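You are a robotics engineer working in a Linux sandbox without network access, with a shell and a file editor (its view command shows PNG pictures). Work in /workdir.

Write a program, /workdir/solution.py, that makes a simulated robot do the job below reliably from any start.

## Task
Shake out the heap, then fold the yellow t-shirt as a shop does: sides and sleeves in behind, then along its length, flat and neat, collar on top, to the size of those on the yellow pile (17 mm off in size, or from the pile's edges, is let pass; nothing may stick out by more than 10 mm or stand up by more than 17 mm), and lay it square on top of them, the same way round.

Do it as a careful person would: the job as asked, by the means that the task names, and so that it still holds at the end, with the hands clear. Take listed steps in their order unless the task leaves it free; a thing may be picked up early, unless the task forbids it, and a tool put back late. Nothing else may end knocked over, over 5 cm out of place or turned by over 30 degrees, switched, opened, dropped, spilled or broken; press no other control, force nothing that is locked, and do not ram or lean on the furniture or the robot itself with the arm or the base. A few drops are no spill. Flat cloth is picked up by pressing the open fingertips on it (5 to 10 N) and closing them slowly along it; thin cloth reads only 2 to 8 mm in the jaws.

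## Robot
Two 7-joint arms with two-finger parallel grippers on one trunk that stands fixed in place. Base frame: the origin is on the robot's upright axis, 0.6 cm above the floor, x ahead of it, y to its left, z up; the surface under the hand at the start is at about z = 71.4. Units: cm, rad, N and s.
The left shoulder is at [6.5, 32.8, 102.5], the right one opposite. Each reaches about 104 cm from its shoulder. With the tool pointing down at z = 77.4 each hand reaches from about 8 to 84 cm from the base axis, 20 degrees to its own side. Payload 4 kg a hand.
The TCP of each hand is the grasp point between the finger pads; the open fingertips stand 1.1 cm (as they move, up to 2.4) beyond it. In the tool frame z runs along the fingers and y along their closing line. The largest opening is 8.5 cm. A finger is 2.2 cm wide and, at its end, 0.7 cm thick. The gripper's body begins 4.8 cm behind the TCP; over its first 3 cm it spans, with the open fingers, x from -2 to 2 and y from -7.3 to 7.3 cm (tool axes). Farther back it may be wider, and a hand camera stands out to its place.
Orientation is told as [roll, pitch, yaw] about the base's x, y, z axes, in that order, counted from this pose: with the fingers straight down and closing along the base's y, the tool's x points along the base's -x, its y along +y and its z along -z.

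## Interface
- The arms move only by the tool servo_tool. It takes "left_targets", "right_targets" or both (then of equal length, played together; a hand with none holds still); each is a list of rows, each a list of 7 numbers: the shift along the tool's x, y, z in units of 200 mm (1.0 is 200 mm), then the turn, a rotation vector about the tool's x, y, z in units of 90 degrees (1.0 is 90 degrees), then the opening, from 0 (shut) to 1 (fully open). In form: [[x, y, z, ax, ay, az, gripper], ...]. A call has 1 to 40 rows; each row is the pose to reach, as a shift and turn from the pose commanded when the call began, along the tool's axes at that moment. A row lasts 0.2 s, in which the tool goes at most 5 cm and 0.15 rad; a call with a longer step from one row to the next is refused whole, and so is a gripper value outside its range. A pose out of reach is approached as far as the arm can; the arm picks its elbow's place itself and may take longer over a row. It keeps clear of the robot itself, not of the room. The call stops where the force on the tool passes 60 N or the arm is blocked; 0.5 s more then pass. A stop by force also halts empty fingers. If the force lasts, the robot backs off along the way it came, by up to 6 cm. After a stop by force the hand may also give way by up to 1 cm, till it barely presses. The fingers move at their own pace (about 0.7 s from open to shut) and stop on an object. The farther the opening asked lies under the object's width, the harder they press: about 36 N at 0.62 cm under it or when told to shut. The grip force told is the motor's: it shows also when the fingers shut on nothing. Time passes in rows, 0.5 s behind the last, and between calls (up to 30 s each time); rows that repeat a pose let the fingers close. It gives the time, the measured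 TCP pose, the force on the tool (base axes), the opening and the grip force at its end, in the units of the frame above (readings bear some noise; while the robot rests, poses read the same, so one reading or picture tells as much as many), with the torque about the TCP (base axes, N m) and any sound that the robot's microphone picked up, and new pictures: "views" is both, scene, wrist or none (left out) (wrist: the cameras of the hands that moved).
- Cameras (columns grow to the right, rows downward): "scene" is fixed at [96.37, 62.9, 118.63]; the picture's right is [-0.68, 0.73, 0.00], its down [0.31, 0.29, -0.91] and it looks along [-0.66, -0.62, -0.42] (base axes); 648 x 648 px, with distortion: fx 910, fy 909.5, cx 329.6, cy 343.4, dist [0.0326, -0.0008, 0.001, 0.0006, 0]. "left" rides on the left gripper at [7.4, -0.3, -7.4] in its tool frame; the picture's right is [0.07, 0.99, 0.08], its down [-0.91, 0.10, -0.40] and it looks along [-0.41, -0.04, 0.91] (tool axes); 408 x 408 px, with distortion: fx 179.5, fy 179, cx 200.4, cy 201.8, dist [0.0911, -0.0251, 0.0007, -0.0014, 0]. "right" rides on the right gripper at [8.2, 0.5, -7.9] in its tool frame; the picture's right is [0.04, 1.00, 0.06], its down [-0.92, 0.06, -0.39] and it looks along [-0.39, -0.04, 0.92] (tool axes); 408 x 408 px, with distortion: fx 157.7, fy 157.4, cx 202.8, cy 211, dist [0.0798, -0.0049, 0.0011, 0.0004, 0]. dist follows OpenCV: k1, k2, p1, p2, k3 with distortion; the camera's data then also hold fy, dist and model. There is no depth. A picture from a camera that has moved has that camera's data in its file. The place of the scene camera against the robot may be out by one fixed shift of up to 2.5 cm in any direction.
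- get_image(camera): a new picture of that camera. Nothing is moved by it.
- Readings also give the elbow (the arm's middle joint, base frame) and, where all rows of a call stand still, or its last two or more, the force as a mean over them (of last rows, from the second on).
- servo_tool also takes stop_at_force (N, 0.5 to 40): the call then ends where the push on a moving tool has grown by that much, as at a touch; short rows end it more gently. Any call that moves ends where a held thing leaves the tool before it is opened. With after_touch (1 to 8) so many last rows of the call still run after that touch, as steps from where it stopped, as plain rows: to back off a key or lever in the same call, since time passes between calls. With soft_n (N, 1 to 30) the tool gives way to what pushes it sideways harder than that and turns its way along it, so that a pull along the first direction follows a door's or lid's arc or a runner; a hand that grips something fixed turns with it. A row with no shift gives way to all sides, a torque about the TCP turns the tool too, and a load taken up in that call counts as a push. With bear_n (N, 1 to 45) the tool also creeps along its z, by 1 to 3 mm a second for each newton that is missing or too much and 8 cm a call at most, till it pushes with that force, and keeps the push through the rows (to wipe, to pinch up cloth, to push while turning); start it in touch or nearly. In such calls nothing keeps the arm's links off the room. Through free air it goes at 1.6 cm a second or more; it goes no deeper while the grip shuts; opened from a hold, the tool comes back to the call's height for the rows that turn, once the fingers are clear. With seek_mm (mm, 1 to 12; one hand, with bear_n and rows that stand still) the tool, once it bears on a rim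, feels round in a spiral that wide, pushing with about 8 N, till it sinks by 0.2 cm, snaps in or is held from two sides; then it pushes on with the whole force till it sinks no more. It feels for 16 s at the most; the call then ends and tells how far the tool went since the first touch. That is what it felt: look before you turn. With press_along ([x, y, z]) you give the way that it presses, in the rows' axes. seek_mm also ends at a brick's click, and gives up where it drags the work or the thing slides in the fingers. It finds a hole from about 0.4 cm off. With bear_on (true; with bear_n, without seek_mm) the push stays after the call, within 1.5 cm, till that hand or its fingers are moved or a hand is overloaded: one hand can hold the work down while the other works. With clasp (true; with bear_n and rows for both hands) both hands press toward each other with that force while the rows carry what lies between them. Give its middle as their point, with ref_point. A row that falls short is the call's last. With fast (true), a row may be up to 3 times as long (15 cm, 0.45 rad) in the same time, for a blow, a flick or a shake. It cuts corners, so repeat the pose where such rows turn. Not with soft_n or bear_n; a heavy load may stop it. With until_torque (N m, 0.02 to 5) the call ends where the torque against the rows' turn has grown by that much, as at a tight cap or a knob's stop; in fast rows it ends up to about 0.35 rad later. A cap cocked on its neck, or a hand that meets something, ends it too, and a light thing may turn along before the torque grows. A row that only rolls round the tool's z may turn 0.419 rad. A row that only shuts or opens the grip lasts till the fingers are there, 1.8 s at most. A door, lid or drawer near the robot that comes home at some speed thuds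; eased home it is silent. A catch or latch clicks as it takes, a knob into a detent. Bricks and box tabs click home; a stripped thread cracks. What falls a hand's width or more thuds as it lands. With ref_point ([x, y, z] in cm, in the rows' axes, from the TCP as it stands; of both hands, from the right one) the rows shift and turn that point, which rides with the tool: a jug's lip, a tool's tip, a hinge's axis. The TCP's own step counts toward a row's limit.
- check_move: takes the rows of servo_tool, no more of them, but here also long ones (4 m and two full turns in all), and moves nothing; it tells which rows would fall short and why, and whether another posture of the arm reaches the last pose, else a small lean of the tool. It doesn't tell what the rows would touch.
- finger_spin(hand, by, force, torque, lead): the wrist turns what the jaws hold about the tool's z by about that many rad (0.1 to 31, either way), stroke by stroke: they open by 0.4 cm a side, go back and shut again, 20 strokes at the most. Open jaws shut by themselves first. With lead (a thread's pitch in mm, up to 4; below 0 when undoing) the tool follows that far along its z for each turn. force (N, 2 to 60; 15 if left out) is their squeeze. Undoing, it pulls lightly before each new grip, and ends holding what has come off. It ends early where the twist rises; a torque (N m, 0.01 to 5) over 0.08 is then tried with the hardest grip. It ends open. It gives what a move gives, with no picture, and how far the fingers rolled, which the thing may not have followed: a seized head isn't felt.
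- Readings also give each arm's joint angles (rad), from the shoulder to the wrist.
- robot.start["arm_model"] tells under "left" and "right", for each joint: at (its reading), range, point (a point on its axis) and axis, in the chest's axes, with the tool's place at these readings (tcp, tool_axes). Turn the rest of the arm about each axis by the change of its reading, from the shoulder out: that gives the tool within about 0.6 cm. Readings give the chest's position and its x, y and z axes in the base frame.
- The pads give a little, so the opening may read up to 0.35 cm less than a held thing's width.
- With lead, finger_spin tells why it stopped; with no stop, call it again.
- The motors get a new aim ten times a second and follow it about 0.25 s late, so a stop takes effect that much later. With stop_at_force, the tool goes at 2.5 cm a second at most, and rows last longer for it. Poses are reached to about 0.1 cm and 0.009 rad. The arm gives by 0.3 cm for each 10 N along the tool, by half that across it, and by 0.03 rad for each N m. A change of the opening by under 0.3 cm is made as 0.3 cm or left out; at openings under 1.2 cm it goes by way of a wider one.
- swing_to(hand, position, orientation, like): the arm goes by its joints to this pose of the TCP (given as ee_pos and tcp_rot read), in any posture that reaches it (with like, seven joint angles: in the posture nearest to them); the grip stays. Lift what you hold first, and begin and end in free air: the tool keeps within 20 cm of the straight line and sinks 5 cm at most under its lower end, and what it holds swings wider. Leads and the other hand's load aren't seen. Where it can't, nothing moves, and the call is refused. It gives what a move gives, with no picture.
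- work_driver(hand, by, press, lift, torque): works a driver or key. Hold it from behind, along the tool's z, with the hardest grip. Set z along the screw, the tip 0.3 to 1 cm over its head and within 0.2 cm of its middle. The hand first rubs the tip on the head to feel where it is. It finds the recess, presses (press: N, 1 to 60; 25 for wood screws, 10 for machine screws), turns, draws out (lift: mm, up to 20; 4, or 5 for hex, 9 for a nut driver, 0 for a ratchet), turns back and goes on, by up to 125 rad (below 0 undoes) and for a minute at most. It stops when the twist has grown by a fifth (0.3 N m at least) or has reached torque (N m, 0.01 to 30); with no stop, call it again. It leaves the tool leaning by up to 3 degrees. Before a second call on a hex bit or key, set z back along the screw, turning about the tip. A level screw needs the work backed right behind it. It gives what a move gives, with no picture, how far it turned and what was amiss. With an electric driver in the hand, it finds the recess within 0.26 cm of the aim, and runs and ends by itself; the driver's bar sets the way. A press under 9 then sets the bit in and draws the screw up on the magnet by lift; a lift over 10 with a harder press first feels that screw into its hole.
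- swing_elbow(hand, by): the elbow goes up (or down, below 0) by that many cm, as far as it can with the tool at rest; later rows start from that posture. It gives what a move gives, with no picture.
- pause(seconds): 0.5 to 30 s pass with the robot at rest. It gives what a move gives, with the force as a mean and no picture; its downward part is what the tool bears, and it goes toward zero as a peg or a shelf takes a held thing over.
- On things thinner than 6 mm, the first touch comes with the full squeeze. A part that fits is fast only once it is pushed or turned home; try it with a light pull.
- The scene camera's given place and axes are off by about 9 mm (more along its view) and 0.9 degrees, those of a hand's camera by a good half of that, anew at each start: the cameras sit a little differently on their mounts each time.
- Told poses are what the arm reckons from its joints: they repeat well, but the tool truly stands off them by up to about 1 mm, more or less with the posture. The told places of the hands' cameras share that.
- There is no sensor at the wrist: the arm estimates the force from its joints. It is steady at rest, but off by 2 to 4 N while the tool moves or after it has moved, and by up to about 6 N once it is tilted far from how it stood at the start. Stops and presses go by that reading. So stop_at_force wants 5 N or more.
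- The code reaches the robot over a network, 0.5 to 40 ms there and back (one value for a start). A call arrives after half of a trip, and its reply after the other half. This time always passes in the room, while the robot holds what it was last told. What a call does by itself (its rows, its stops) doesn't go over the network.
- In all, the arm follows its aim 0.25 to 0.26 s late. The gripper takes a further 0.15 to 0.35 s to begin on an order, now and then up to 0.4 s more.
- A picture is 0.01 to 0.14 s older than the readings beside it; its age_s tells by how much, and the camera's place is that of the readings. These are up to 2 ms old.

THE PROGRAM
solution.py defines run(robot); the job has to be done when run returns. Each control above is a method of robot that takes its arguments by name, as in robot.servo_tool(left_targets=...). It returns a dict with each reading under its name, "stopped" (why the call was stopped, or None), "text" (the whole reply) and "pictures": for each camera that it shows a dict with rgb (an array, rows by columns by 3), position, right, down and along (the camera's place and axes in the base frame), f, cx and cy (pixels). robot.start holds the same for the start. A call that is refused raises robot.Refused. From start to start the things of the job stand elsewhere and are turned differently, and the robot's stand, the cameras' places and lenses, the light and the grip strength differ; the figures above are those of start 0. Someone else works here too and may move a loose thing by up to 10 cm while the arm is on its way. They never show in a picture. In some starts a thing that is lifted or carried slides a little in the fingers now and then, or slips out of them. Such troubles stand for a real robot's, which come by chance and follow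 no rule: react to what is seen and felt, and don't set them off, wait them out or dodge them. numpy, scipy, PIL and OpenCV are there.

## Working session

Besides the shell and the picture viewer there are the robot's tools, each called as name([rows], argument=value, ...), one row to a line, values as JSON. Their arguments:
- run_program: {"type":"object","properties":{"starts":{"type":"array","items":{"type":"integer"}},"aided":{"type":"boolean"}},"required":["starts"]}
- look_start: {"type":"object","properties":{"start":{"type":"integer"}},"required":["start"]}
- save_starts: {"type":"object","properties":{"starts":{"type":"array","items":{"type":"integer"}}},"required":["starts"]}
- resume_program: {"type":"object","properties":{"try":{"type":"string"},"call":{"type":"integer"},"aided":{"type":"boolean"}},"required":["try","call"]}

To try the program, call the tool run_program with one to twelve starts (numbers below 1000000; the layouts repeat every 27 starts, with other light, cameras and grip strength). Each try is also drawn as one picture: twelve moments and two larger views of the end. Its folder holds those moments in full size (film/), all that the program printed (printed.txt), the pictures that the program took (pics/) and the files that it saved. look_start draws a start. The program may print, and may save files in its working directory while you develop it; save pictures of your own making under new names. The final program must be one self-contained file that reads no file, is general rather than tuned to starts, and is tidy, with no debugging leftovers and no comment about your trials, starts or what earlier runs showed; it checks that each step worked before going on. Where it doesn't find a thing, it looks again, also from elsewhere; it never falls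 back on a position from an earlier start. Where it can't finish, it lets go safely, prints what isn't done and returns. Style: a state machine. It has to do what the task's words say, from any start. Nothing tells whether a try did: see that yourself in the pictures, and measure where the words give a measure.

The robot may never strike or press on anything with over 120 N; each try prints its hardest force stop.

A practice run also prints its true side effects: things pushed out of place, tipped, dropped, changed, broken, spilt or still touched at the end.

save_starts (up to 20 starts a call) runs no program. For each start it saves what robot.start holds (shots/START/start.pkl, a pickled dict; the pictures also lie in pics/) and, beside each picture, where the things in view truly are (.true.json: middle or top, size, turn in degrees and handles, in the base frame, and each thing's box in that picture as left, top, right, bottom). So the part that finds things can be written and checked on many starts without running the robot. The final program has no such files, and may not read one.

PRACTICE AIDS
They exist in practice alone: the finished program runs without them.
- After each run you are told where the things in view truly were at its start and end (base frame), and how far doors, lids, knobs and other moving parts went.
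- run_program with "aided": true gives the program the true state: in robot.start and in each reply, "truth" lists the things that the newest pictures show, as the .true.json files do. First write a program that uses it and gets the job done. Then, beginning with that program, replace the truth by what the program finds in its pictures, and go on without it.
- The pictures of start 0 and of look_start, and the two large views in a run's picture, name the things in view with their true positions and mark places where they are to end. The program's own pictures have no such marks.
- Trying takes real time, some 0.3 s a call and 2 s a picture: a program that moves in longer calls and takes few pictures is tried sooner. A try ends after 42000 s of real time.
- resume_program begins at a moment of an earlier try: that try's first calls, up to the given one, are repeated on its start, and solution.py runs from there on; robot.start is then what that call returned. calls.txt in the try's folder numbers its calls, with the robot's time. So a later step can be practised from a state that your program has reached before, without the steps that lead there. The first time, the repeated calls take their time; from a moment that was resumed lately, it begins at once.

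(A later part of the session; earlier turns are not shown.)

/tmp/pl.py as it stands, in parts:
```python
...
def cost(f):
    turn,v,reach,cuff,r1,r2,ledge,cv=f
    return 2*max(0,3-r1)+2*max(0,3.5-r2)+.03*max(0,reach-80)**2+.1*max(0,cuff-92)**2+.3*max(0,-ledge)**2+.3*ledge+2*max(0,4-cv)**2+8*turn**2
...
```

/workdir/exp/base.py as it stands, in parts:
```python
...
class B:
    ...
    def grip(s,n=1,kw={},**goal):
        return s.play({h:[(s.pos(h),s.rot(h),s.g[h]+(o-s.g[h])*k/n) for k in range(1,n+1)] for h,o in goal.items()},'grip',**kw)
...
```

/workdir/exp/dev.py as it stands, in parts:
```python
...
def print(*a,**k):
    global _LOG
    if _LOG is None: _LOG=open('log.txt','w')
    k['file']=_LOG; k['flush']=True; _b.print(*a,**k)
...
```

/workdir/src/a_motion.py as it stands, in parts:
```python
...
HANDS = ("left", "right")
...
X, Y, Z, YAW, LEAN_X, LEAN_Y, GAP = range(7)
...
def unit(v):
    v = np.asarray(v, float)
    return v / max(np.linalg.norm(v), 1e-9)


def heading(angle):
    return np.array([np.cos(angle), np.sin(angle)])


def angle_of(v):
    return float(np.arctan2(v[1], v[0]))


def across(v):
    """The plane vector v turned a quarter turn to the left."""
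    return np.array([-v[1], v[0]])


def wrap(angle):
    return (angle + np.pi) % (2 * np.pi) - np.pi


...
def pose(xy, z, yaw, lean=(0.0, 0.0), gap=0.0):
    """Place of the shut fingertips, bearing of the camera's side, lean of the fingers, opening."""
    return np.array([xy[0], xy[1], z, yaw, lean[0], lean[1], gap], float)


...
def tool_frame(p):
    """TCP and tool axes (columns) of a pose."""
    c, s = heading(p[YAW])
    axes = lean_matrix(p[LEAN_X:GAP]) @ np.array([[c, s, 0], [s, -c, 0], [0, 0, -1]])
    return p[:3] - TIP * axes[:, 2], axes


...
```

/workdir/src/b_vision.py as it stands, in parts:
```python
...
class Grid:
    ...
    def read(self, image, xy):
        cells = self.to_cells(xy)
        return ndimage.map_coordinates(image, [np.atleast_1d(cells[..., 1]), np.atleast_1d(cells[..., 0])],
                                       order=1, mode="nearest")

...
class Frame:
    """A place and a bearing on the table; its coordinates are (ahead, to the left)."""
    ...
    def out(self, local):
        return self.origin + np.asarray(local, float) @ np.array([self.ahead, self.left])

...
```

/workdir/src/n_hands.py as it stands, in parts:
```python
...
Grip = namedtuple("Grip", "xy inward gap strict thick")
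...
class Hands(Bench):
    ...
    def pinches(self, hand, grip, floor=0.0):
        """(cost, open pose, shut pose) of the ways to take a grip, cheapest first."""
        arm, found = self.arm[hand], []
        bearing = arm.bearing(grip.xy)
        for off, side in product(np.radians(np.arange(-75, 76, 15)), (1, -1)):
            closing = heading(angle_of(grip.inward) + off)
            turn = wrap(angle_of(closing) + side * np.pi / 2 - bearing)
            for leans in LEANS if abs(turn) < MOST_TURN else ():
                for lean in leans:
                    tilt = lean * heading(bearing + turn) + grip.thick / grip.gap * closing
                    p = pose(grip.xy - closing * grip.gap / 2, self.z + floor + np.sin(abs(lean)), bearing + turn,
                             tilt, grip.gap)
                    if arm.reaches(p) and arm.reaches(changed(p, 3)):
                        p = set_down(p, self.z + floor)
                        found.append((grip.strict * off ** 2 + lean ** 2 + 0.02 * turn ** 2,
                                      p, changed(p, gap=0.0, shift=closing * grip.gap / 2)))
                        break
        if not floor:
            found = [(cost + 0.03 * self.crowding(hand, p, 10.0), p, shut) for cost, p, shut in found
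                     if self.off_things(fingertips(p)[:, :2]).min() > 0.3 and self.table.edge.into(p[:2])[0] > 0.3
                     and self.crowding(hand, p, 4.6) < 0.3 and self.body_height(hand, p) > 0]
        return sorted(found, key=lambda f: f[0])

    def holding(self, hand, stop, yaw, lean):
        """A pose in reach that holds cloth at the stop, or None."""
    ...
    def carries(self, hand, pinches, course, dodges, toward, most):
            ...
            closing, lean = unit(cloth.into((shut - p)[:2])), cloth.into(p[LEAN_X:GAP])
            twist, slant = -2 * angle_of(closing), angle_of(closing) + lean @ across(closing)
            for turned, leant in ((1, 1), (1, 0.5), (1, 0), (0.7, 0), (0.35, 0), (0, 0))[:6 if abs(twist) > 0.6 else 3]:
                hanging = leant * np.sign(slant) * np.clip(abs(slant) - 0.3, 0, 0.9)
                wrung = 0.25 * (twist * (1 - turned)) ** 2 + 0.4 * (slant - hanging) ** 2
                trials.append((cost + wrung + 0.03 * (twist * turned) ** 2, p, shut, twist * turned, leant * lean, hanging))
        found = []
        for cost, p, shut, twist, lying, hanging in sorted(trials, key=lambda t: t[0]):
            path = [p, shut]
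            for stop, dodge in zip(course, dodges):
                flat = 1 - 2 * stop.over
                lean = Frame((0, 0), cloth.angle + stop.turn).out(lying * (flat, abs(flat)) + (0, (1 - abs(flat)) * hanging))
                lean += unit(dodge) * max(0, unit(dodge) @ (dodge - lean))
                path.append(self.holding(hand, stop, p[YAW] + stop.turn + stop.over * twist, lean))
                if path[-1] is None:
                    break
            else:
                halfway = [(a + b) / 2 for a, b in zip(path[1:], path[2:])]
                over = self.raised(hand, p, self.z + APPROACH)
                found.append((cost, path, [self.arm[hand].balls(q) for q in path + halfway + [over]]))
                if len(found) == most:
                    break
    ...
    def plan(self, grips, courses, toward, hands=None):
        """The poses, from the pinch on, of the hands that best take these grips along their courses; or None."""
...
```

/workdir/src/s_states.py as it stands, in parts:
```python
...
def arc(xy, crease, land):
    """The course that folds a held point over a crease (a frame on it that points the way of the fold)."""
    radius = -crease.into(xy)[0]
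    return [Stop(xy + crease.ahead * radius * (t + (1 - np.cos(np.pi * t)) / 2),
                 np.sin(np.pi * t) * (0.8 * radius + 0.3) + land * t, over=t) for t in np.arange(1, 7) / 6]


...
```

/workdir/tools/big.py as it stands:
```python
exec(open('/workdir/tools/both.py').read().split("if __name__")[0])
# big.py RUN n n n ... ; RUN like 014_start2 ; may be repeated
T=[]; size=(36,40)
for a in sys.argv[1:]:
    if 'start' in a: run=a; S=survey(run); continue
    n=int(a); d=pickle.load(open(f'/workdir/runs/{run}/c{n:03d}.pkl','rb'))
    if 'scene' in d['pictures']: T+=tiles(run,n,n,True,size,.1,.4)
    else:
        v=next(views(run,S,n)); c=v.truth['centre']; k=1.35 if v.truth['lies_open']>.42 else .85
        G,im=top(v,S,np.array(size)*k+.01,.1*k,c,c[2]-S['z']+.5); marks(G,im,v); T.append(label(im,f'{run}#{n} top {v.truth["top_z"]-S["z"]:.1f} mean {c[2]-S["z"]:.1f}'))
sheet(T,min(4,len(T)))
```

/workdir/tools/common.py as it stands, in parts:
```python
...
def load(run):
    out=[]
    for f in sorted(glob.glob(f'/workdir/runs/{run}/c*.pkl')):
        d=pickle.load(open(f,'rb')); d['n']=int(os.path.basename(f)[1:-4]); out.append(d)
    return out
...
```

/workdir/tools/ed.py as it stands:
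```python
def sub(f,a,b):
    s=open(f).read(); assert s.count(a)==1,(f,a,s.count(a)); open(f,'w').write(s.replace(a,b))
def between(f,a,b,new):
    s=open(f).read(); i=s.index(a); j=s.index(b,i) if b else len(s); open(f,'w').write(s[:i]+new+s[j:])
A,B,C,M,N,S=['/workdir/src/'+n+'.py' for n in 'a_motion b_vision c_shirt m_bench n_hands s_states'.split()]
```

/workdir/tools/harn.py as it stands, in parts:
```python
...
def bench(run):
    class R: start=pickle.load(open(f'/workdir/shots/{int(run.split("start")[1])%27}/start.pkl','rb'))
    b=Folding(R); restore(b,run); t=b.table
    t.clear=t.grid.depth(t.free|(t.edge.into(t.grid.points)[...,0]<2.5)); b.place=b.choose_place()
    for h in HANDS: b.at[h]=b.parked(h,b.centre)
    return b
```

View /workdir/view/a.png

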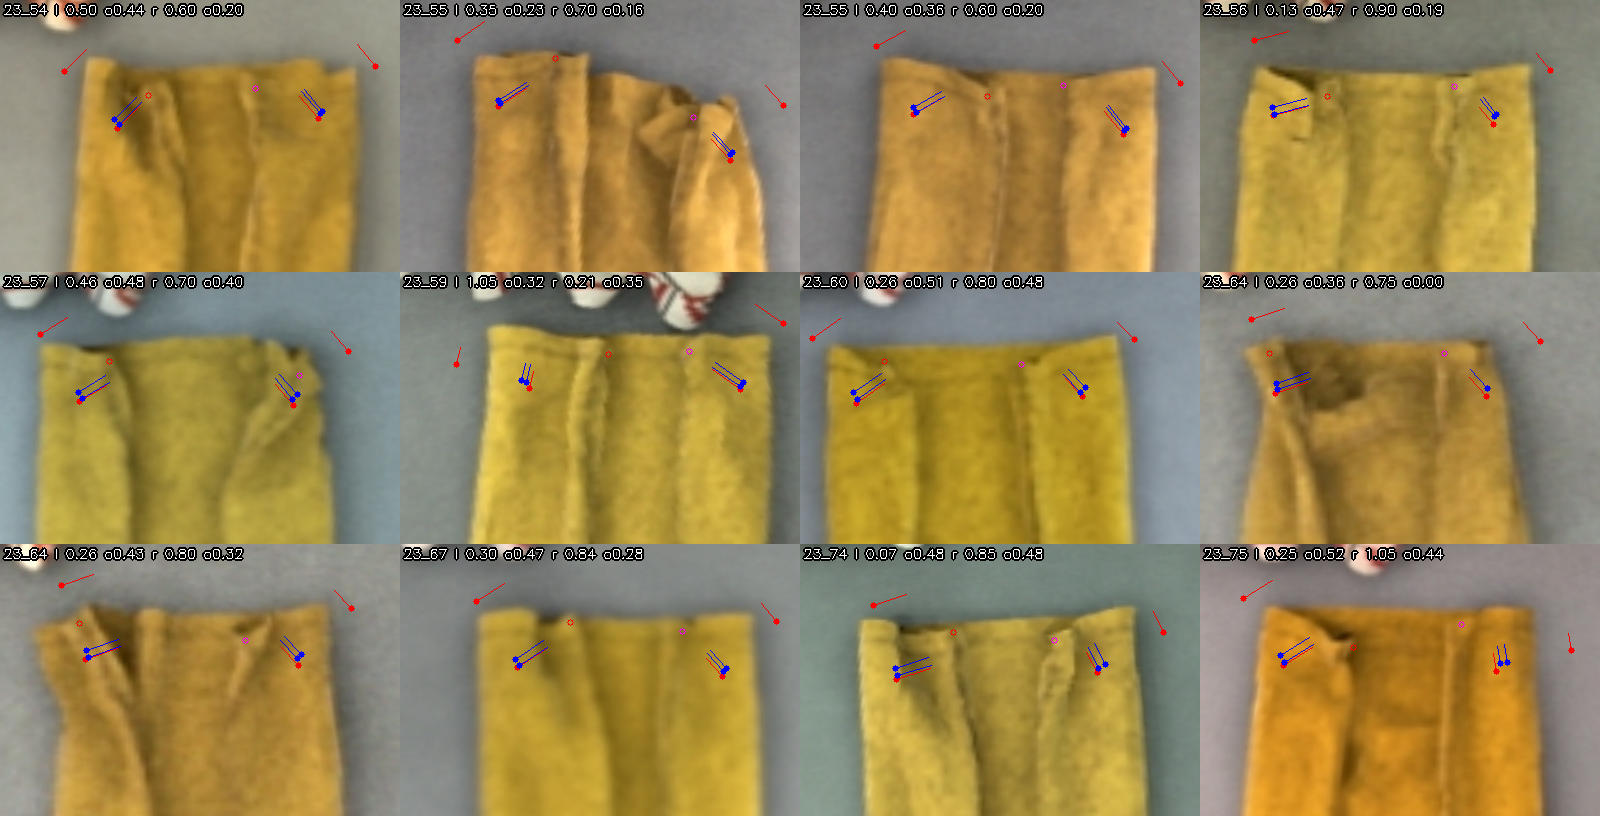

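```bash
cd /workdir && cat tools/harn.py; cat tools/tops.py; grep -A12 "STATE fold_length" runs/023_start59/log.txt | cut -c1-330 | head -16; grep -A2 "STATE fold_length" runs/023_start75/log.txt | cut -c1-330; OMP_NUM_THREADS=1 python3 /tmp/pl.py
```

```text
exec(open('/workdir/tools/tops.py').read())
import pickle as _pickle, os as _os
src=open('/workdir/exp/dev.py').read(); exec(src[src.index('def restore'):]); exec(open('/workdir/exp/lib.py').read())
RUNS={int(r.split('start')[1]):os.path.basename(r) for r in glob.glob('/workdir/runs/007*')+glob.glob('/workdir/runs/012*')+glob.glob('/workdir/runs/mock*')}
def bench(run):
    class R: start=pickle.load(open(f'/workdir/shots/{int(run.split("start")[1])%27}/start.pkl','rb'))
    b=Folding(R); restore(b,run); t=b.table
    t.clear=t.grid.depth(t.free|(t.edge.into(t.grid.points)[...,0]<2.5)); b.place=b.choose_place()
    for h in HANDS: b.at[h]=b.parked(h,b.centre)
    return b
exec(open('/workdir/tools/common.py').read())
def survey(run):
    S=pickle.load(open(f'/workdir/runs/{run}/survey.pkl','rb')); eyes={}
    for h in HANDS:
        eyes[h]=Eye(); vars(eyes[h]).update(S['eye'][h])
    S['eyes']=eyes; S['E']=Frame(S['edge']['origin'],S['edge']['angle']); S['P']=Frame(S['pile']['origin'],S['pile']['angle'])
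    return S
def views(run,S,first=0):
    for d in load(run):
        if d['n']<first: continue
        for h,p in d['pictures'].items():
            if h=='scene': continue
            ax=Rotation.from_euler('xyz',d['state'][h+'_tcp_rot']).as_matrix()*[-1,1,-1]
            v=View(p,S['eyes'][h],ax); v.n=d['n']; v.hand=h; v.truth=next((t for t in d['truth'] or [] if t['name']=='yellow t-shirt'),None); v.state=d['state']
            yield v
def top(v,S,size=(56,64),cell=.2,centre=None,dz=.5,up=None):
    G=Grid(S['centre'] if centre is None else centre,size,cell,S['E'].angle if up is None else up)
    im,=G.draw(v,S['z']+dz,v.rgb); im=np.ascontiguousarray(im)
    g=im[im.sum(2)>0].mean(); im=np.clip(im*(125/g),0,255).astype('u1')
    return G,im
def marks(G,im,v):
    if v.truth:
        for k,c in enumerate(v.truth['own_corners']+[v.truth['neck']]):
            cv2.circle(im,tuple(np.round(G.to_cells(c[:2])).astype(int)),3,[(255,0,0),(255,0,255),(0,0,255),(0,255,255),(0,255,0)][k],1)
STATE fold_length 151
PLAN 5.37 20 ('right', array([ 82.26, -35.65,  72.76,   0.5 ,   0.14,   0.16]), array([1.06, 0.22, 0.39]), array([1.61, 0.1 , 0.27])) ('left', array([ 88.67, -21.46,  73.59,  -0.75,   0.72,  -0.77]), array([-1.21,  0.1 , -0.42]), array([-1.68, -0.14, -0.25]))
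   #152 servo_tool l10 r10 {'fast': True} t=274.0 real=2397 | l [87.19, -20.08, 89.37] F[-4.4, 0.6, 0.3] o=4.75 | r [81.75, -36.2, 90.33] F[2.7, 1.6, 1.8] o=4.81
   #153 servo_tool l6 r6  t=275.7 real=2403 | l [86.82, -19.61, 75.11] F[-3.8, -0.3, 0.2] o=4.81 | r [81.8, -36.34, 75.44] F[0.4, 1.1, 0.9] o=4.81
   #154 servo_tool r5 l5 {'bear_n': 8} t=277.2 real=2423 | l [87.15, -19.98, 74.94] F[-4.5, 0.4, 3.1] o=4.81 | r [82.04, -36.31, 75.0] F[-2.1, -1.1, 7.8] o=4.91
   #155 servo_tool r6 l6  t=284.7 real=2585 | l [85.82, -21.37, 75.57] F[-2.8, -0.4, 0.4] o=0.32 | r [81.02, -34.44, 75.52] F[0.3, -0.2, 0.8] o=0.35
   #156 get_image  {'camera': 'scene'} t= real=2588
      truth [[86.5, -28.6, 74.3], [83.6, -32.6, 74.6], [55.4, -12.2, 73.5], [61.7, -7.7, 76.0]] neck [50.0, -8.5, 72.8] open 0.52 top 76.2 
   #157 servo_tool l10 r10  t=287.3 real=2648 | l [70.55, -13.11, 91.28] F[-1.7, -0.5, -1.0] o=0.32 | r [64.45, -25.38, 90.87] F[3.6, 0.6, 1.2] o=0.35
   #158 get_image  {'camera': 'scene'} t= real=2649
      truth [[70.6, -18.8, 87.1], [65.4, -22.2, 90.5], [55.4, -12.2, 73.4], [61.7, -7.7, 76.0]] neck [50.0, -8.5, 72.8] open 0.29 top 90.9 
   #159 servo_tool l9 r9  t=289.7 real=2719 | l [55.11, -4.45, 77.22] F[-0.5, -0.7, 0.8] o=0.35 | r [48.5, -16.1, 76.98] F[1.6, 0.0, 0.3] o=0.35
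   #160 get_image  {'camera': 'scene'} t= real=2721
STATE fold_length 177
PLAN 4.06 20 ('right', array([80.74, 32.28, 72.58,  0.55,  0.86,  0.61]), array([1.88, 0.03, 0.61]), array([ 3.22, -0.45,  0.28])) ('left', array([77.07, 47.77, 71.8 , -0.7 ,  0.14, -0.22]), array([-1.26,  0.16, -0.48]), array([-1.81,  0.02, -0.28]))
   #178 servo_tool l9 r9 {'fast': True} t=317.6 real=3134 | l [76.82, 47.99, 89.06] F[3.2, -0.6, 0.7] o=4.8 | r [79.13, 31.06, 87.97] F[-2.4, -1.9, -2.1] o=4.84
0 [ 0.1 42.5 86.1 79.3  3.5  4.1  0.2  7.6] [ 0.   41.   81.79 77.72  3.14  4.59 -0.6   8.4 ]
1 [ 0.  41.5 89.9 85.3  4.   3.7 -0.1  8.9] [-0.05 41.   88.17 84.87  3.76  3.69 -1.    7.22]
2 [ 0.  41.5 95.8 93.6  3.2  3.8 -0.1  8.9] [ 0.   40.   94.02 91.9   3.04  3.19 -1.6   7.4 ]
3 [ 0.  41.5 88.7 87.6  3.5  4.  -0.1  8.9] [-0.05 41.   87.57 88.37  2.95  3.9  -1.    7.22]
4 [ 0.1 42.  94.5 90.7  1.4  4.2 -0.3  7.1] [ 0.1  39.   91.71 88.8   2.59  4.05 -3.29  4.12]
5 [ 0.2 42.  96.6 79.3 -0.6  2.8 -0.6  5.2] [ 0.15 40.   94.78 76.67  0.28  2.84 -2.48  4.1 ]
6 [ 0.1 42.  90.7 84.5  3.4  3.8 -0.3  7.1] [-0.05 41.   85.65 83.5   2.95  3.62 -1.    7.22]
7 [ 0.1 42.  91.2 83.3  3.6  4.  -0.3  7.1] [-0.25 42.   84.29 86.4   3.79  4.37 -0.53  4.35]
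8 [ 0.  41.5 94.5 93.3 -0.9  3.7 -0.1  8.9] [ 0.   39.   91.55 90.73  0.32  3.46 -2.6   6.4 ]
9 [ 0.1 42.5 84.8 80.3  2.   3.9  0.2  7.6] [-0.15 40.   77.16 80.75  2.87  3.67 -2.48  4.1 ]
10 [ 0.  41.5 91.8 87.6  3.9  3.9 -0.1  8.9] [-0.1  40.   87.55 86.15  3.15  3.97 -2.29  5.12]
11 [ 0.  41.5 81.8 80.1  1.6  3.7 -0.1  8.9] [-0.05 40.   78.88 78.63  2.92  3.79 -2.    6.22]
12 [ 0.  41.5 97.4 94.6  3.   2.7 -0.1  8.9] [ 0.05 40.   97.12 93.09  3.02  3.33 -2.    6.22]
13 [ 0.  41.  93.9 92.4  3.7  3.7 -0.6  8.4] [-0.05 40.   92.31 92.88  4.51  3.7  -2.    6.22]
14 [ 0.  41.  92.8 92.   1.6  4.3 -0.6  8.4] [-0.15 40.   88.32 92.12  2.85  3.5  -2.48  4.1 ]
15 [ 0.  42.5 96.2 93.3  1.4  2.6  0.9  9.9] [ 0.1  40.   96.03 90.54  2.03  3.43 -2.29  5.12]
16 [ 0.  41.5 83.3 82.6  3.7  4.2 -0.1  8.9] [-0.05 41.   81.94 82.96  3.79  4.06 -1.    7.22]
17 [ 0.  41.5 92.  88.7  3.5  4.  -0.1  8.9] [-0.05 40.   88.85 86.93  3.06  4.75 -2.    6.22]
18 [ 0.  41.  93.6 90.9  1.   4.1 -0.6  8.4] [ 0.   39.   91.6  89.39  1.14  4.45 -2.6   6.4 ]
19 [ 0.  41.5 85.4 87.6  0.2  3.7 -0.1  8.9] [-0.05 41.   83.64 87.43  0.58  3.57 -1.    7.22]
20 [ 0.  41.  96.8 93.9  2.8  4.3 -0.6  8.4] [ 0.   40.   95.65 92.87  3.27  3.46 -1.6   7.4 ]
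21 [ 0.1 42.  99.6 93.3  2.4  3.7 -0.3  7.1] [ 0.1  39.   97.01 91.63  2.7   3.57 -3.29  4.12]
22 [ 0.  41.5 85.  83.8  1.7  3.3 -0.1  8.9] [-0.05 40.   82.49 83.18  1.98  4.09 -2.    6.22]
23 [ 0.  41.5 85.2 86.3  3.8  4.2 -0.1  8.9] [-0.05 41.   82.99 85.34  3.81  4.12 -1.    7.22]
24 [ 0.1 42.  86.5 84.7  3.5  4.4 -0.3  7.1] [ 0.05 41.   84.66 84.77  3.31  4.12 -1.    7.22]
25 [ 0.  41.5 83.4 82.3  3.7  4.  -0.1  8.9] [ 0.   41.   82.44 81.14  3.08  4.48 -0.6   8.4 ]
26 [ 0.1 42.5 89.1 82.   2.7  2.8  0.2  7.6] [ 0.15 40.   87.89 79.99  3.28  3.85 -2.48  4.1 ]
```

```bash
cd /workdir && for s in 54 55 59 75; do grep -E "STATE (fold_length|stack|check)|get_image|PACKET|RESULT|STRIP" runs/023_start$s/log.txt | awk '/STATE fold_length/{p=1} /STATE (sort|recover)/{p=0} p' | sed -E "s/get_image +\{'camera': '(.)[a-z]+'\}.*/\1/" | cut -c1-120 | tr '\n' ' ' | sed -E 's/ +/ /g' | cut -c1-1400; echo; echo; done
```

```text
STATE fold_length 174 #179 s #181 s #183 s #186 s STATE stack 186 #189 r #192 l #193 s PACKET 21.905550534070127 18.245596987529055 0.49224788243222584 [(-8, -9.6, 9.1), (-4, -9.4, 9.5), (0, -9.2, 9.6), (4, #198 s #200 s #202 s #204 s #207 s STATE check 207 #210 r #213 r #216 r RESULT [-0.09 0.37] -1.2384656344673677 23.257163075084534 18.6268047576076 0.9226523833807132 1.1843726059722854 HEIGH #223 r 


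STATE fold_length 150 #155 s #161 s #163 s #165 s #168 s STATE stack 168 #171 r #174 l #175 s PACKET 22.05726989907297 19.90499327277376 0.8600099432443447 [(-8, -10.8, 10.6), (-4, -10.2, 10.3), (0, -10.0, 9.8), (4 #179 l #180 s #185 s #191 r #196 s #204 l #209 s #224 l #225 s #230 s #244 l #245 s #250 s #252 s #255 s #258 s #261 l #262 s #268 s #270 s #272 s #275 s #278 l #279 s #284 s #286 s #288 s #291 s #294 l #295 s STRIP 43.96357091206745 17.780623066178812 0.4126651938815389 [(2, -7.5, 9.6), (10, -8.1, 9.6), (20, -8.7, 9.0), (30, -9 STATE fold_length 295 #300 s #302 s #304 s #307 s STATE stack 307 #310 r #313 l #314 s PACKET 21.731536080656905 18.607681916242196 0.5103806340927264 [(-8, -9.8, 9.4), (-4, -9.4, 9.6), (0, -9.3, 9.5), (4, - #319 s #321 s #323 s #325 s #328 s STATE check 328 #331 r #334 r #337 r RESULT [-0.8 -0.23] -5.027414146062424 22.606448525149283 18.944120026426425 1.7331295210618674 0.7796575714972924 HEIG #342 s #350 l #351 s 


STATE fold_length 151 #156 s #158 s #160 s #163 s STATE stack 163 #166 r #169 r #170 s PACKET 24.58735844878281 17.395624461924157 3.331977353093828 [(-8, -6.0, 7.8), (-4, -11.5, 10.7), (0, -11.5, 11.7), (4, #174 r #175 s #180 s #186 l #191 s #199 r #204 s #218 r #219 s #224 s #230 s #244 r #245 s #250 s #252 s #255 s #258 s #262 r #263 s #268 s #274 l #279 s #287 r #292 s #306 r #307 s 


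STATE fold_length 177 #182 s #184 s #186 s #189 s STATE stack 189 #192 l #195 l #196 s PACKET 21.04624684366415 20.094716544621306 0.6779387271332666 [(-8, -10.7, 9.9), (-4, -10.3, 10.3), (0, -10.1, 10.4), ( #200 l #201 s #206 s #212 r #217 s #225 l #230 s #245 l #246 s #251 s #265 l #266 s #271 s #273 s #275 s #278 s #282 l #283 s 
```

```bash
cd /workdir && python3 tools/big.py 023_start54 173 183 192 210 023_start59 158 160 163 169 023_start75 176 184 186 195
```

```text
(no output)
```

View /workdir/view/a.png

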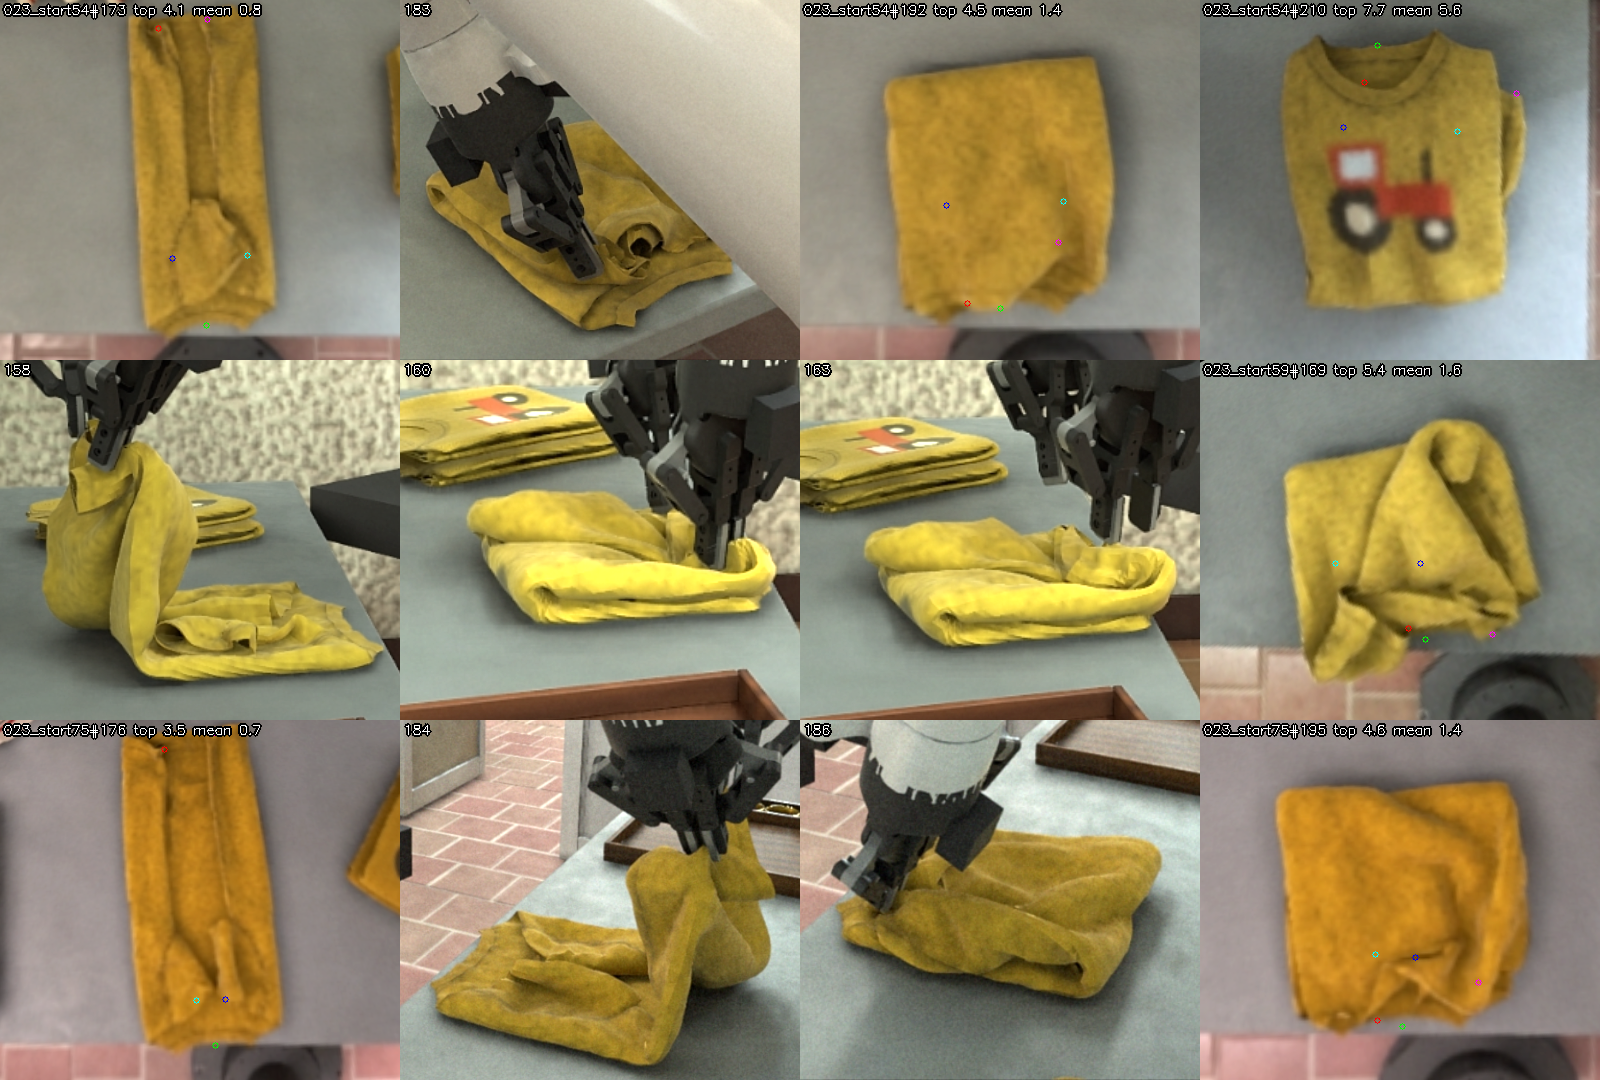

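```bash
cd /workdir && cat > /tmp/e1.py <<'EOF'
exec(open('/workdir/tools/ed.py').read())
sub(N,'''                    p = pose(grip.xy - closing * grip.gap / 2, self.z + floor + np.sin(abs(lean)), bearing + turn,
                             tilt, grip.gap)
''','''                    xy = grip.xy - closing * grip.gap / 2 + np.sin(lean) * heading(bearing + turn)
                    p = pose(xy, self.z + floor + np.sin(abs(lean)), bearing + turn, tilt, grip.gap)
''')
sub(N,'''cheapest first."""
        arm, found''','''cheapest first.

        Leaning fingers meet the cloth with their lower corners, so these are what is aimed.
        """
        arm, found''')
sub(N,'''            path = [p, shut]
            for stop, dodge in zip(course, dodges):
                flat = 1 - 2 * stop.over
''','''            path, beyond = [p, shut], np.sin(p[LEAN_X:GAP] @ heading(p[YAW]))
            for stop, dodge in zip(course, dodges):
                flat, yaw = 1 - 2 * stop.over, p[YAW] + stop.turn + stop.over * twist
''')
sub(N,"self.holding(hand, stop, p[YAW] + stop.turn + stop.over * twist, lean))","self.holding(hand, stop._replace(xy=stop.xy + beyond * heading(yaw)), yaw, lean))")
EOF
python3 /tmp/e1.py; cat tools/common.py; cat > tools/wring.py <<'EOF'
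exec(open('/workdir/tools/harn.py').read())
import io,contextlib,multiprocessing as mp
R=pickle.load(open('/tmp/R.pkl','rb'))
def wr(path,way,course):
    p=path[1]; d=np.r_[heading(p[YAW]),0]; r=tool_frame(p)[1].T@d; ax=np.r_[across(way),0]
    return [np.degrees(np.arccos(np.clip((tool_frame(q)[1]@r)@(cv2.Rodrigues(ax*np.pi*s.over)[0]@d),-1,1))) for q,s in zip(path[2:],course)]
def one(k):
    b=bench(R[k]); out='%2d'%k
    for nearer in eval(sys.argv[1]):
        P=Frame(b.place.out((nearer,0)),b.place.angle)
        grips=[Grip(P.out((3.2,s*4.7)),unit(P.ahead-.3*s*P.left),5.4,.6,.35) for s in(1,-1)]
        crease=Frame(P.out((21.1,0)),P.angle); C=[arc(g.xy,crease,1.9) for g in grips]
        with contextlib.redirect_stdout(io.StringIO()): paths=b.plan(grips,C,P.ahead)
        out+=' || %.0f'%max(np.linalg.norm(g.xy-b.arm[h].shoulder[:2]) for g,h in zip(grips,HANDS[::-1]))
        if not paths: out+=' none'; continue
        out+=' s%d'%b.cost[1]
        for h,c in zip(paths,C):
            p=paths[h]; w=wr(p,P.ahead,c); out+=' %s a%3.0f l%2.0f w%3.0f%4.0f'%(h[0],abs(np.degrees(wrap(angle_of(p[1]-p[0])-P.angle))),np.degrees(np.linalg.norm(p[0][4:6])),w[2],w[-1])
    return out
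if __name__=='__main__':
    with mp.Pool(2) as Q:
        for r in Q.imap(one,eval(sys.argv[2]) if len(sys.argv)>2 else range(27)): print(r,flush=True)
EOF
time OMP_NUM_THREADS=1 python3 tools/wring.py 0,3,12
```

```text
import pickle,glob,sys,os,numpy as np,cv2,time
np.set_printoptions(precision=2,suppress=True,linewidth=170)
for f in sorted(glob.glob('/workdir/src/[a-y]_*.py')): exec(compile(open(f).read(),f,'exec'))
def load(run):
    out=[]
    for f in sorted(glob.glob(f'/workdir/runs/{run}/c*.pkl')):
        d=pickle.load(open(f,'rb')); d['n']=int(os.path.basename(f)[1:-4]); out.append(d)
    return out
def sheet(ims,cols,name='a'):
    ims=list(ims); H=max(i.shape[0] for i in ims); W=max(i.shape[1] for i in ims)
    M=np.zeros((-(-len(ims)//cols)*H,cols*W,3),np.uint8)
    for k,i in enumerate(ims): M[k//cols*H:k//cols*H+i.shape[0],k%cols*W:k%cols*W+i.shape[1]]=i
    cv2.imwrite(f'/workdir/view/{name}.png',M[...,::-1])
def label(im,t,y=14,s=.45):
    im=np.ascontiguousarray(im); cv2.putText(im,str(t),(3,y),0,s,(0,0,0),3); cv2.putText(im,str(t),(3,y),0,s,(255,255,255),1); return im
 0 || 86 s20 r a 47 l32 w 27   2 l a 32 l35 w 17   2 || 83 s20 r a 32 l35 w 17   2 l a 32 l26 w 17   2 || 75 s20 r a 17 l18 w 13   4 l a 32 l15 w 17   6
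 1 || 89 s20 r a 47 l40 w 35   2 l a 32 l18 w 17   4 || 87 s20 r a 32 l43 w 23   3 l a 17 l15 w 10   6 || 79 s20 r a 32 l20 w 17   2 l a 17 l15 w 10   5
 2 || 95 s20 r a 47 l55 w 50   3 l a  2 l 4 w 20  21 || 93 s20 r a 47 l46 w 41   3 l a 17 l15 w 10   6 || 85 s20 r a 32 l35 w 17   2 l a 32 l15 w 17   9
 3 || 88 s20 r a 32 l43 w 23   3 l a 32 l23 w 17   1 || 86 s20 r a 32 l35 w 17   2 l a 32 l15 w 17   6 || 79 s20 r a 17 l23 w 17   1 l a 17 l15 w 10   6
 4 || 94 s20 r a 47 l52 w 47   3 l a 17 l15 w 10   6 || 91 s20 r a 47 l43 w 38   3 l a 17 l15 w 10   6 || 84 s20 r a 17 l43 w 17   3 l a 17 l15 w 10   5
 5 || 96 s20 r a 32 l15 w 17   6 l a 77 l49 w105  95 || 93 s20 r a 17 l15 w 10   6 l a 62 l49 w 57   8 || 84 s20 r a 32 l 4 w 10  15 l a 47 l35 w 30   2
 6 || 90 s20 r a 47 l43 w 38   3 l a 17 l15 w 10   6 || 87 s20 r a 47 l35 w 30   2 l a 17 l15 w 10   6 || 80 s20 r a 32 l23 w 17   1 l a 17 l15 w 10   2
 7 || 91 s20 r a 47 l46 w 41   3 l a 17 l15 w 10   6 || 88 s20 r a 47 l37 w 32   2 l a 17 l15 w 10   6 || 80 s20 r a 32 l26 w 17   2 l a 17 l15 w 10   1
 8 || 94 s20 r a 47 l49 w 44   3 l a 32 l18 w 17   4 || 92 s20 r a 47 l43 w 38   3 l a 17 l15 w 10   6 || 84 s20 r a 17 l40 w 17   2 l a 17 l15 w 10   7
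 9 || 84 s20 r a 32 l37 w 17   2 l a 32 l15 w 17   6 || 82 s20 r a 32 l29 w 17   2 l a 17 l15 w 10   6 || 74 s20 r a  2 l23 w  3   1 l a 17 l15 w 10   4
10 || 91 s20 r a 47 l43 w 38   3 l a 17 l15 w 10   6 || 89 s20 r a 47 l37 w 32   2 l a 17 l15 w 10   6 || 81 s20 r a 17 l35 w 17   2 l a  2 l 4 w 20  11
11 || 81 s20 r a 32 l26 w 17   2 l a 17 l26 w 17   2 || 79 s20 r a 32 l20 w 17   2 l a 17 l15 w 10   6 || 71 s27 r a  2 l40 w  7   2 l a 17 l15 w  4  17
12 || 97 s20 r a 62 l52 w 62   9 l a 17 l15 w 10   6 || 95 s20 r a 47 l52 w 47   3 l a 17 l 4 w  5  19 || 87 s20 r a 32 l37 w 17   2 l a 17 l15 w 10   7
13 || 94 s20 r a 47 l49 w 44   3 l a 32 l15 w 17   6 || 91 s20 r a 47 l40 w 35   2 l a 17 l15 w 10   6 || 84 s20 r a 17 l40 w 17   2 l a 17 l15 w 10   6
14 || 93 s20 r a 47 l46 w 41   3 l a 32 l15 w 17   6 || 90 s20 r a 47 l37 w 32   2 l a 17 l15 w 10   6 || 83 s20 r a 17 l35 w 17   2 l a  2 l 4 w 20  19
15 || 96 s20 r a 47 l57 w 52   3 l a  2 l 4 w 20  21 || 93 s20 r a 47 l49 w 44   3 l a 17 l 4 w  5  20 || 86 s20 r a 32 l40 w 20   2 l a 17 l15 w 10   6
16 || 83 s20 r a 32 l29 w 17   2 l a 32 l29 w 17   2 || 80 s20 r a 17 l32 w 17   2 l a 32 l18 w 17   4 || 73 s20 r a  2 l18 w  2   4 l a 32 l15 w 17   6
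17 || 92 s20 r a 47 l43 w 38   3 l a 32 l23 w 17   1 || 89 s20 r a 47 l37 w 32   2 l a 32 l15 w 17   6 || 81 s20 r a 17 l35 w 17   2 l a  2 l 4 w 20  18
18 || 93 s20 r a 47 l49 w 44   3 l a 17 l 4 w  5  19 || 91 s20 r a 47 l40 w 35   2 l a 17 l15 w 10   6 || 83 s20 r a 17 l40 w 17   2 l a 17 l15 w 10   5
19 || 85 s20 r a 32 l32 w 17   2 l a 47 l23 w 18   3 || 83 s20 r a 32 l26 w 17   2 l a 32 l26 w 17   2 || 76 s20 r a 17 l15 w 10   6 l a 47 l15 w 17   6
20 || 96 s20 r a 47 l60 w 55   5 l a  2 l 4 w 20  21 || 94 s20 r a 47 l49 w 44   3 l a 17 l 4 w  5  20 || 86 s20 r a 32 l37 w 17   2 l a 17 l15 w 10   6
21 || 99 s20 r a 77 l60 w104  32 l a 32 l15 w 17   6 || 96 s20 r a 62 l52 w 62  10 l a 17 l 4 w  5  19 || 88 s20 r a 47 l37 w 32   2 l a 17 l15 w 10   4
22 || 85 s20 r a 32 l35 w 17   2 l a 17 l20 w 15   2 || 82 s20 r a 32 l26 w 17   2 l a 17 l15 w 10   6 || 75 s20 r a  2 l23 w  3   1 l a 17 l15 w 10   4
23 || 85 s20 r a 32 l32 w 17   2 l a 47 l35 w 30   2 || 83 s20 r a 32 l26 w 17   2 l a 47 l26 w 21   2 || 75 s20 r a  2 l23 w  3   1 l a 17 l15 w 10   6
24 || 86 s20 r a 32 l37 w 17   2 l a 32 l35 w 17   2 || 84 s20 r a 32 l32 w 17   2 l a 32 l23 w 17   1 || 76 s20 r a 17 l20 w 15   2 l a 17 l15 w 10   6
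25 || 83 s20 r a 32 l29 w 17   2 l a 47 l29 w 24   2 || 80 s20 r a 32 l23 w 17   1 l a 47 l23 w 18   3 || 73 s20 r a  2 l18 w  2   4 l a 32 l15 w 17   6
26 || 89 s20 r a 47 l40 w 35   2 l a 32 l18 w 17   4 || 86 s20 r a 32 l43 w 23   3 l a 17 l15 w 10   6 || 78 s20 r a 32 l20 w 17   2 l a 17 l15 w 10   4
real	0m29.960s
user	0m57.599s
sys	0m0.149s
```

```bash
cd /workdir && cat tools/creases.py; python3 tools/creases.py 023 | cut -c1-220; python3 tools/pinches.py 023 stack; grep -h -E "^(STRIP|PACKET|RESULT)" runs/023_*/log.txt | sed -E 's/([0-9]\.[0-9]{2})[0-9]+/\1/g' | cut -c1-230
```

```text
exec(open('/workdir/tools/harn.py').read())
import re
def blot_at(b,run,S,n,height):
    v=[v for v in views(run,S,n-3) if v.n<=n][-1]
    pile=np.c_[np.tile(b.pile.out(rectangle(24,20)),(2,1)),[b.z]*4+[b.pile_z]*4]
    return find_cloth(v,b.centre,b.z+height,pile),v
if __name__=='__main__':
  for f in sorted(sum((glob.glob(f'/workdir/runs/{r}*/log.txt') for r in sys.argv[1:]),[])):
    run=f.split('/')[-2]; st=re.findall(r'STATE (\w+) (\d+)',open(f).read()); S=survey(run); b=None
    _all=load(run); load_=load; load=lambda r:_all
    for i in range(len(st)-2):
        if st[i][0]=='fold_first_side' and st[i+2][0]=='fold_length':
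            b=b or bench(run); n=[int(s[1]) for s in st[i:i+3]]
            F=[Frame(*pickle.load(open(f'/workdir/runs/{run}/s{k:03d}.pkl','rb'))['shirt']) for k in n]
            (B0,v0),(B1,v1),(B2,v2)=[blot_at(b,run,S,k,h) for k,h in zip(n,(.3,.5,.9))]
            c1=F[0].into(B0.farthest(F[0].left,F[0].out(SLEEVE),7)); c2=F[1].into(B1.farthest(-F[1].left,F[1].out(SLEEVE*MIRROR),7))
            f1=B1.flank(F[1],CREASE)[:,1]; w=B2.flank(F[1],CREASE)[:,1]-B2.flank(F[1],CREASE*MIRROR)[:,1]; sp=B2.box(F[1].angle)[0]
            print(run[1:3],run[9:],'cuff',c1.round(1),'crease',f1.round(1),'| cuff',c2.round(1),'width',w.round(1),'hem corners',(sp.into(np.array(v2.truth['own_corners'])[:2,:2])+(22,0)).ravel().round(1),'top %.1f %.1f'%(v0.truth['top_z']-b.z,v2.truth['top_z']-b.z))
    load=load_
23 54 cuff [33.1 24. ] crease [9.6 8.8] | cuff [ 33.4 -24.3] width [16.9 17.6] hem corners [ 2.4 -4.4  1.7  2.2] top 2.2 4.1
23 55 cuff [33.5 16.3] crease [ 8.6 10. ] | cuff [ 30.4 -24.4] width [17.1 20.2] hem corners [-0.2 -3.7  3.5  4.9] top 2.4 3.3
23 55 cuff [33.  24.9] crease [9.7 9. ] | cuff [ 31.7 -24.6] width [16.9 18.5] hem corners [ 2.  -1.9  1.1  2.8] top 1.7 3.0
23 56 cuff [32.8 23.3] crease [8.8 8.5] | cuff [ 35.9 -18.9] width [18.4 19.2] hem corners [ 2.4 -3.7  1.6  4.3] top 2.9 3.4
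23 57 cuff [32.1 24.6] crease [7.7 8.2] | cuff [ 31.9 -25.1] width [17.6 18.5] hem corners [ 2.  -4.8  2.6  7.1] top 1.7 4.0
23 59 cuff [36.  19.5] crease [10.2  9.8] | cuff [ 33.4 -23.3] width [17.8 18.8] hem corners [ 1.5 -1.2  1.1  3.8] top 2.5 3.6
23 60 cuff [33.1 20.9] crease [ 7.6 10. ] | cuff [ 36.6 -18.8] width [18.6 19.2] hem corners [ 0.7 -5.5  1.3  3.1] top 2.3 3.3
23 64 cuff [31.6 25.1] crease [6.8 9.7] | cuff [ 33.7 -23.7] width [15.8 19. ] hem corners [ 0.7 -7.1  0.9  3.8] top 2.1 4.4
23 64 cuff [32.7 24.3] crease [ 7.8 10.6] | cuff [ 33.3 -24.4] width [17.3 18.1] hem corners [ 0.6 -7.2  2.   3.2] top 1.7 3.9
23 67 cuff [33.9 21. ] crease [10.1 10.3] | cuff [ 32.7 -24.3] width [17.  17.5] hem corners [ 0.8 -3.   1.4  3.9] top 2.8 5.3
23 74 cuff [33.1 25. ] crease [9.2 9.4] | cuff [ 30.8 -22.7] width [17.1 17.9] hem corners [ 1.6 -3.1  2.2  3.2] top 2.3 4.4
23 75 cuff [35.3 19.4] crease [8.6 9.7] | cuff [ 36.  -19.6] width [17.5 19.6] hem corners [ 2.8 -2.7  1.3  4. ] top 2.7 3.5
54 196 stack        l lean 0.27 dF  8.7 z  0.02  0.68 o 0.80>0.76 | r lean 0.27 dF  3.2 z  0.16  0.83 o 0.68>0.64
55 317 stack        l lean 0.27 dF  6.2 z  0.02  0.70 o 0.65>0.65 | r lean 0.28 dF  6.6 z  0.07  0.76 o 0.68>0.68
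56 290 stack        l lean 0.28 dF  6.3 z  0.00  0.70 o 0.68>0.68 | r lean 0.56 dF  3.0 z  0.10  0.72 o 0.71>0.68
57 242 stack        l lean 0.28 dF  8.1 z  0.06  0.74 o 0.64>0.64 | r lean 0.27 dF  1.6 z  0.08  0.73 o 0.68>0.64
60 171 stack        l lean 0.27 dF  5.0 z  0.05  0.77 o 0.69>0.69 | r lean 0.27 dF  5.0 z  0.05  0.71 o 0.72>0.69
64 317 stack        l lean 0.28 dF  3.6 z -0.01  0.71 o 0.72>0.68 | r lean 0.27 dF  7.0 z -0.02  0.65 o 0.65>0.65
67 191 stack        l lean 0.28 dF  5.4 z  0.08  0.74 o 0.78>0.78 | r lean 0.32 dF  5.0 z  0.12  0.82 o 0.78>0.71
74 193 stack        l lean 0.27 dF  4.5 z  0.02  0.65 o 0.80>0.76 | r lean 0.41 dF  5.9 z  0.13  0.77 o 0.72>0.68
STRIP 44.10 17.28 0.34 [(2, -7.3, 9.8), (10, -7.8, 9.6), (20, -8.2, 9.0), (30, -8.8, 8.8), (38, -9.2, 8.5)]
PACKET 21.90 18.24 0.49 [(-8, -9.6, 9.1), (-4, -9.4, 9.5), (0, -9.2, 9.6), (4, -8.8, 9.0), (8, -8.8, 8.4)]
RESULT [-0.09  0.37] -1.23 23.25 18.62 0.92 1.18 HEIGHT 7.42 8.02 61.56 [-2.39  1.97] [(-8, -7.7, 8.9), (-4, -8.3, 9.6), (0, -10.0, 10.0), (4, -10.2, 10.1), (8, -8.3, 9.9)]
STRIP 45.15 18.78 0.62 [(2, -7.8, 8.6), (10, -8.2, 10.1), (20, -8.5, 10.3), (30, -8.7, 11.0), (38, -8.5, 11.2)]
PACKET 22.05 19.90 0.86 [(-8, -10.8, 10.6), (-4, -10.2, 10.3), (0, -10.0, 9.8), (4, -9.8, 9.7), (8, -9.8, 9.9)]
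STRIP 43.96 17.78 0.41 [(2, -7.5, 9.6), (10, -8.1, 9.6), (20, -8.7, 9.0), (30, -9.4, 8.9), (38, -9.7, 8.5)]
PACKET 21.73 18.60 0.51 [(-8, -9.8, 9.4), (-4, -9.4, 9.6), (0, -9.3, 9.5), (4, -9.3, 8.9), (8, -8.9, 9.1)]
RESULT [-0.8  -0.23] -5.02 22.60 18.94 1.73 0.77 HEIGHT 7.16 7.76 67.32 [-3.44  1.15] [(-8, -8.9, 9.1), (-4, -9.4, 9.4), (0, -10.1, 9.5), (4, -11.0, 9.4), (8, -9.9, 8.7)]
STRIP 43.70 18.81 0.81 [(2, -9.9, 8.3), (10, -10.4, 8.4), (20, -11.1, 7.8), (30, -11.4, 8.0), (38, -10.9, 8.3)]
PACKET 22.55 19.13 0.49 [(-8, -9.8, 10.1), (-4, -9.8, 9.8), (0, -9.7, 9.7), (4, -9.4, 9.5), (8, -9.2, 9.4)]
RESULT [-0.31 -0.43] -0.38 23.24 18.93 0.98 0.56 HEIGHT 6.80 7.80 55.76 [-2.32 -0.13] [(-8, -9.6, 8.9), (-4, -10.0, 9.1), (0, -10.2, 9.1), (4, -10.2, 9.6), (8, -10.0, 8.9)]
STRIP 43.17 18.13 0.22 [(2, -9.9, 7.3), (10, -10.1, 8.1), (20, -10.3, 8.0), (30, -10.4, 8.0), (38, -10.4, 7.7)]
PACKET 21.24 18.22 0.40 [(-8, -9.5, 9.3), (-4, -9.3, 9.3), (0, -9.1, 9.3), (4, -9.1, 8.9), (8, -8.6, 8.8)]
RESULT [-1.08  0.09] 1.68 23.60 19.28 1.64 0.57 HEIGHT 6.39 7.19 56.40 [-4.2   0.46] [(-8, -9.1, 9.2), (-4, -9.9, 9.7), (0, -9.8, 10.2), (4, -9.7, 10.5), (8, -9.3, 9.5)]
STRIP 44.09 18.31 0.53 [(2, -7.0, 10.7), (10, -7.8, 10.6), (20, -8.3, 10.2), (30, -8.7, 10.0), (38, -9.4, 9.9)]
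PACKET 24.58 17.39 3.33 [(-8, -6.0, 7.8), (-4, -11.5, 10.7), (0, -11.5, 11.7), (4, -9.3, 9.7), (8, -7.0, 3.5)]
STRIP 44.60 18.89 0.19 [(2, -10.8, 7.7), (10, -10.9, 8.1), (20, -10.6, 8.6), (30, -10.1, 9.2), (38, -9.5, 9.2)]
PACKET 21.52 18.89 0.82 [(-8, -10.0, 10.3), (-4, -9.7, 9.7), (0, -9.6, 9.5), (4, -9.3, 9.4), (8, -9.0, 8.9)]
RESULT [-0.36 -0.19] 0.55 22.86 18.78 0.65 0.32 HEIGHT 6.43 7.23 58.52 [-3.33  0.57] [(-8, -9.3, 9.0), (-4, -9.6, 9.2), (0, -9.8, 9.4), (4, -9.8, 9.5), (8, -9.8, 9.5)]
STRIP 44.00 17.66 0.34 [(2, -9.4, 6.4), (10, -9.5, 7.8), (20, -9.8, 8.4), (30, -9.7, 8.5), (38, -9.5, 8.6)]
STRIP 44.54 17.72 0.97 [(2, -10.2, 8.0), (10, -8.8, 8.8), (20, -8.9, 9.2), (30, -8.5, 9.6), (38, -8.1, 9.7)]
PACKET 22.11 18.14 0.38 [(-8, -9.4, 9.2), (-4, -9.2, 9.3), (0, -9.3, 9.2), (4, -9.3, 9.2), (8, -8.8, 8.7)]
RESULT [-1.24  0.6 ] -0.21 23.18 18.52 1.65 0.57 HEIGHT 6.81 7.61 60.64 [-4.13  1.48] [(-8, -8.4, 9.3), (-4, -8.6, 10.0), (0, -8.9, 10.3), (4, -9.1, 10.4), (8, -9.1, 10.0)]
STRIP 44.07 17.32 0.25 [(2, -7.5, 9.5), (10, -7.5, 10.0), (20, -7.4, 10.1), (30, -7.4, 10.1), (38, -7.2, 10.2)]
PACKET 22.11 17.31 0.31 [(-8, -8.9, 8.9), (-4, -8.8, 8.8), (0, -8.8, 8.8), (4, -8.7, 8.6), (8, -8.5, 8.5)]
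RESULT [-0.51  0.08] 0.39 23.00 18.79 1.32 1.05 HEIGHT 7.00 7.50 56.52 [-3.45  1.88] [(-8, -8.6, 8.6), (-4, -9.1, 9.3), (0, -9.6, 9.6), (4, -9.9, 10.6), (8, -9.9, 10.0)]
STRIP 43.37 17.54 0.34 [(2, -8.7, 8.5), (10, -8.4, 9.2), (20, -8.2, 9.5), (30, -8.1, 9.7), (38, -8.0, 10.0)]
PACKET 21.91 18.17 0.23 [(-8, -9.3, 9.3), (-4, -9.3, 9.3), (0, -9.3, 9.3), (4, -9.1, 9.0), (8, -8.9, 9.1)]
RESULT [-0.68 -0.12] -2.08 22.74 18.77 1.33 0.91 HEIGHT 6.81 7.61 65.4 [-3.26  0.85] [(-8, -8.6, 8.7), (-4, -9.1, 9.1), (0, -10.0, 9.5), (4, -10.5, 9.8), (8, -10.5, 9.5)]
STRIP 43.34 18.66 0.34 [(2, -8.7, 8.2), (10, -9.5, 8.7), (20, -10.0, 9.2), (30, -10.1, 9.0), (38, -10.0, 8.9)]
PACKET 21.04 20.09 0.67 [(-8, -10.7, 9.9), (-4, -10.3, 10.3), (0, -10.1, 10.4), (4, -10.1, 10.5), (8, -9.6, 8.7)]
```

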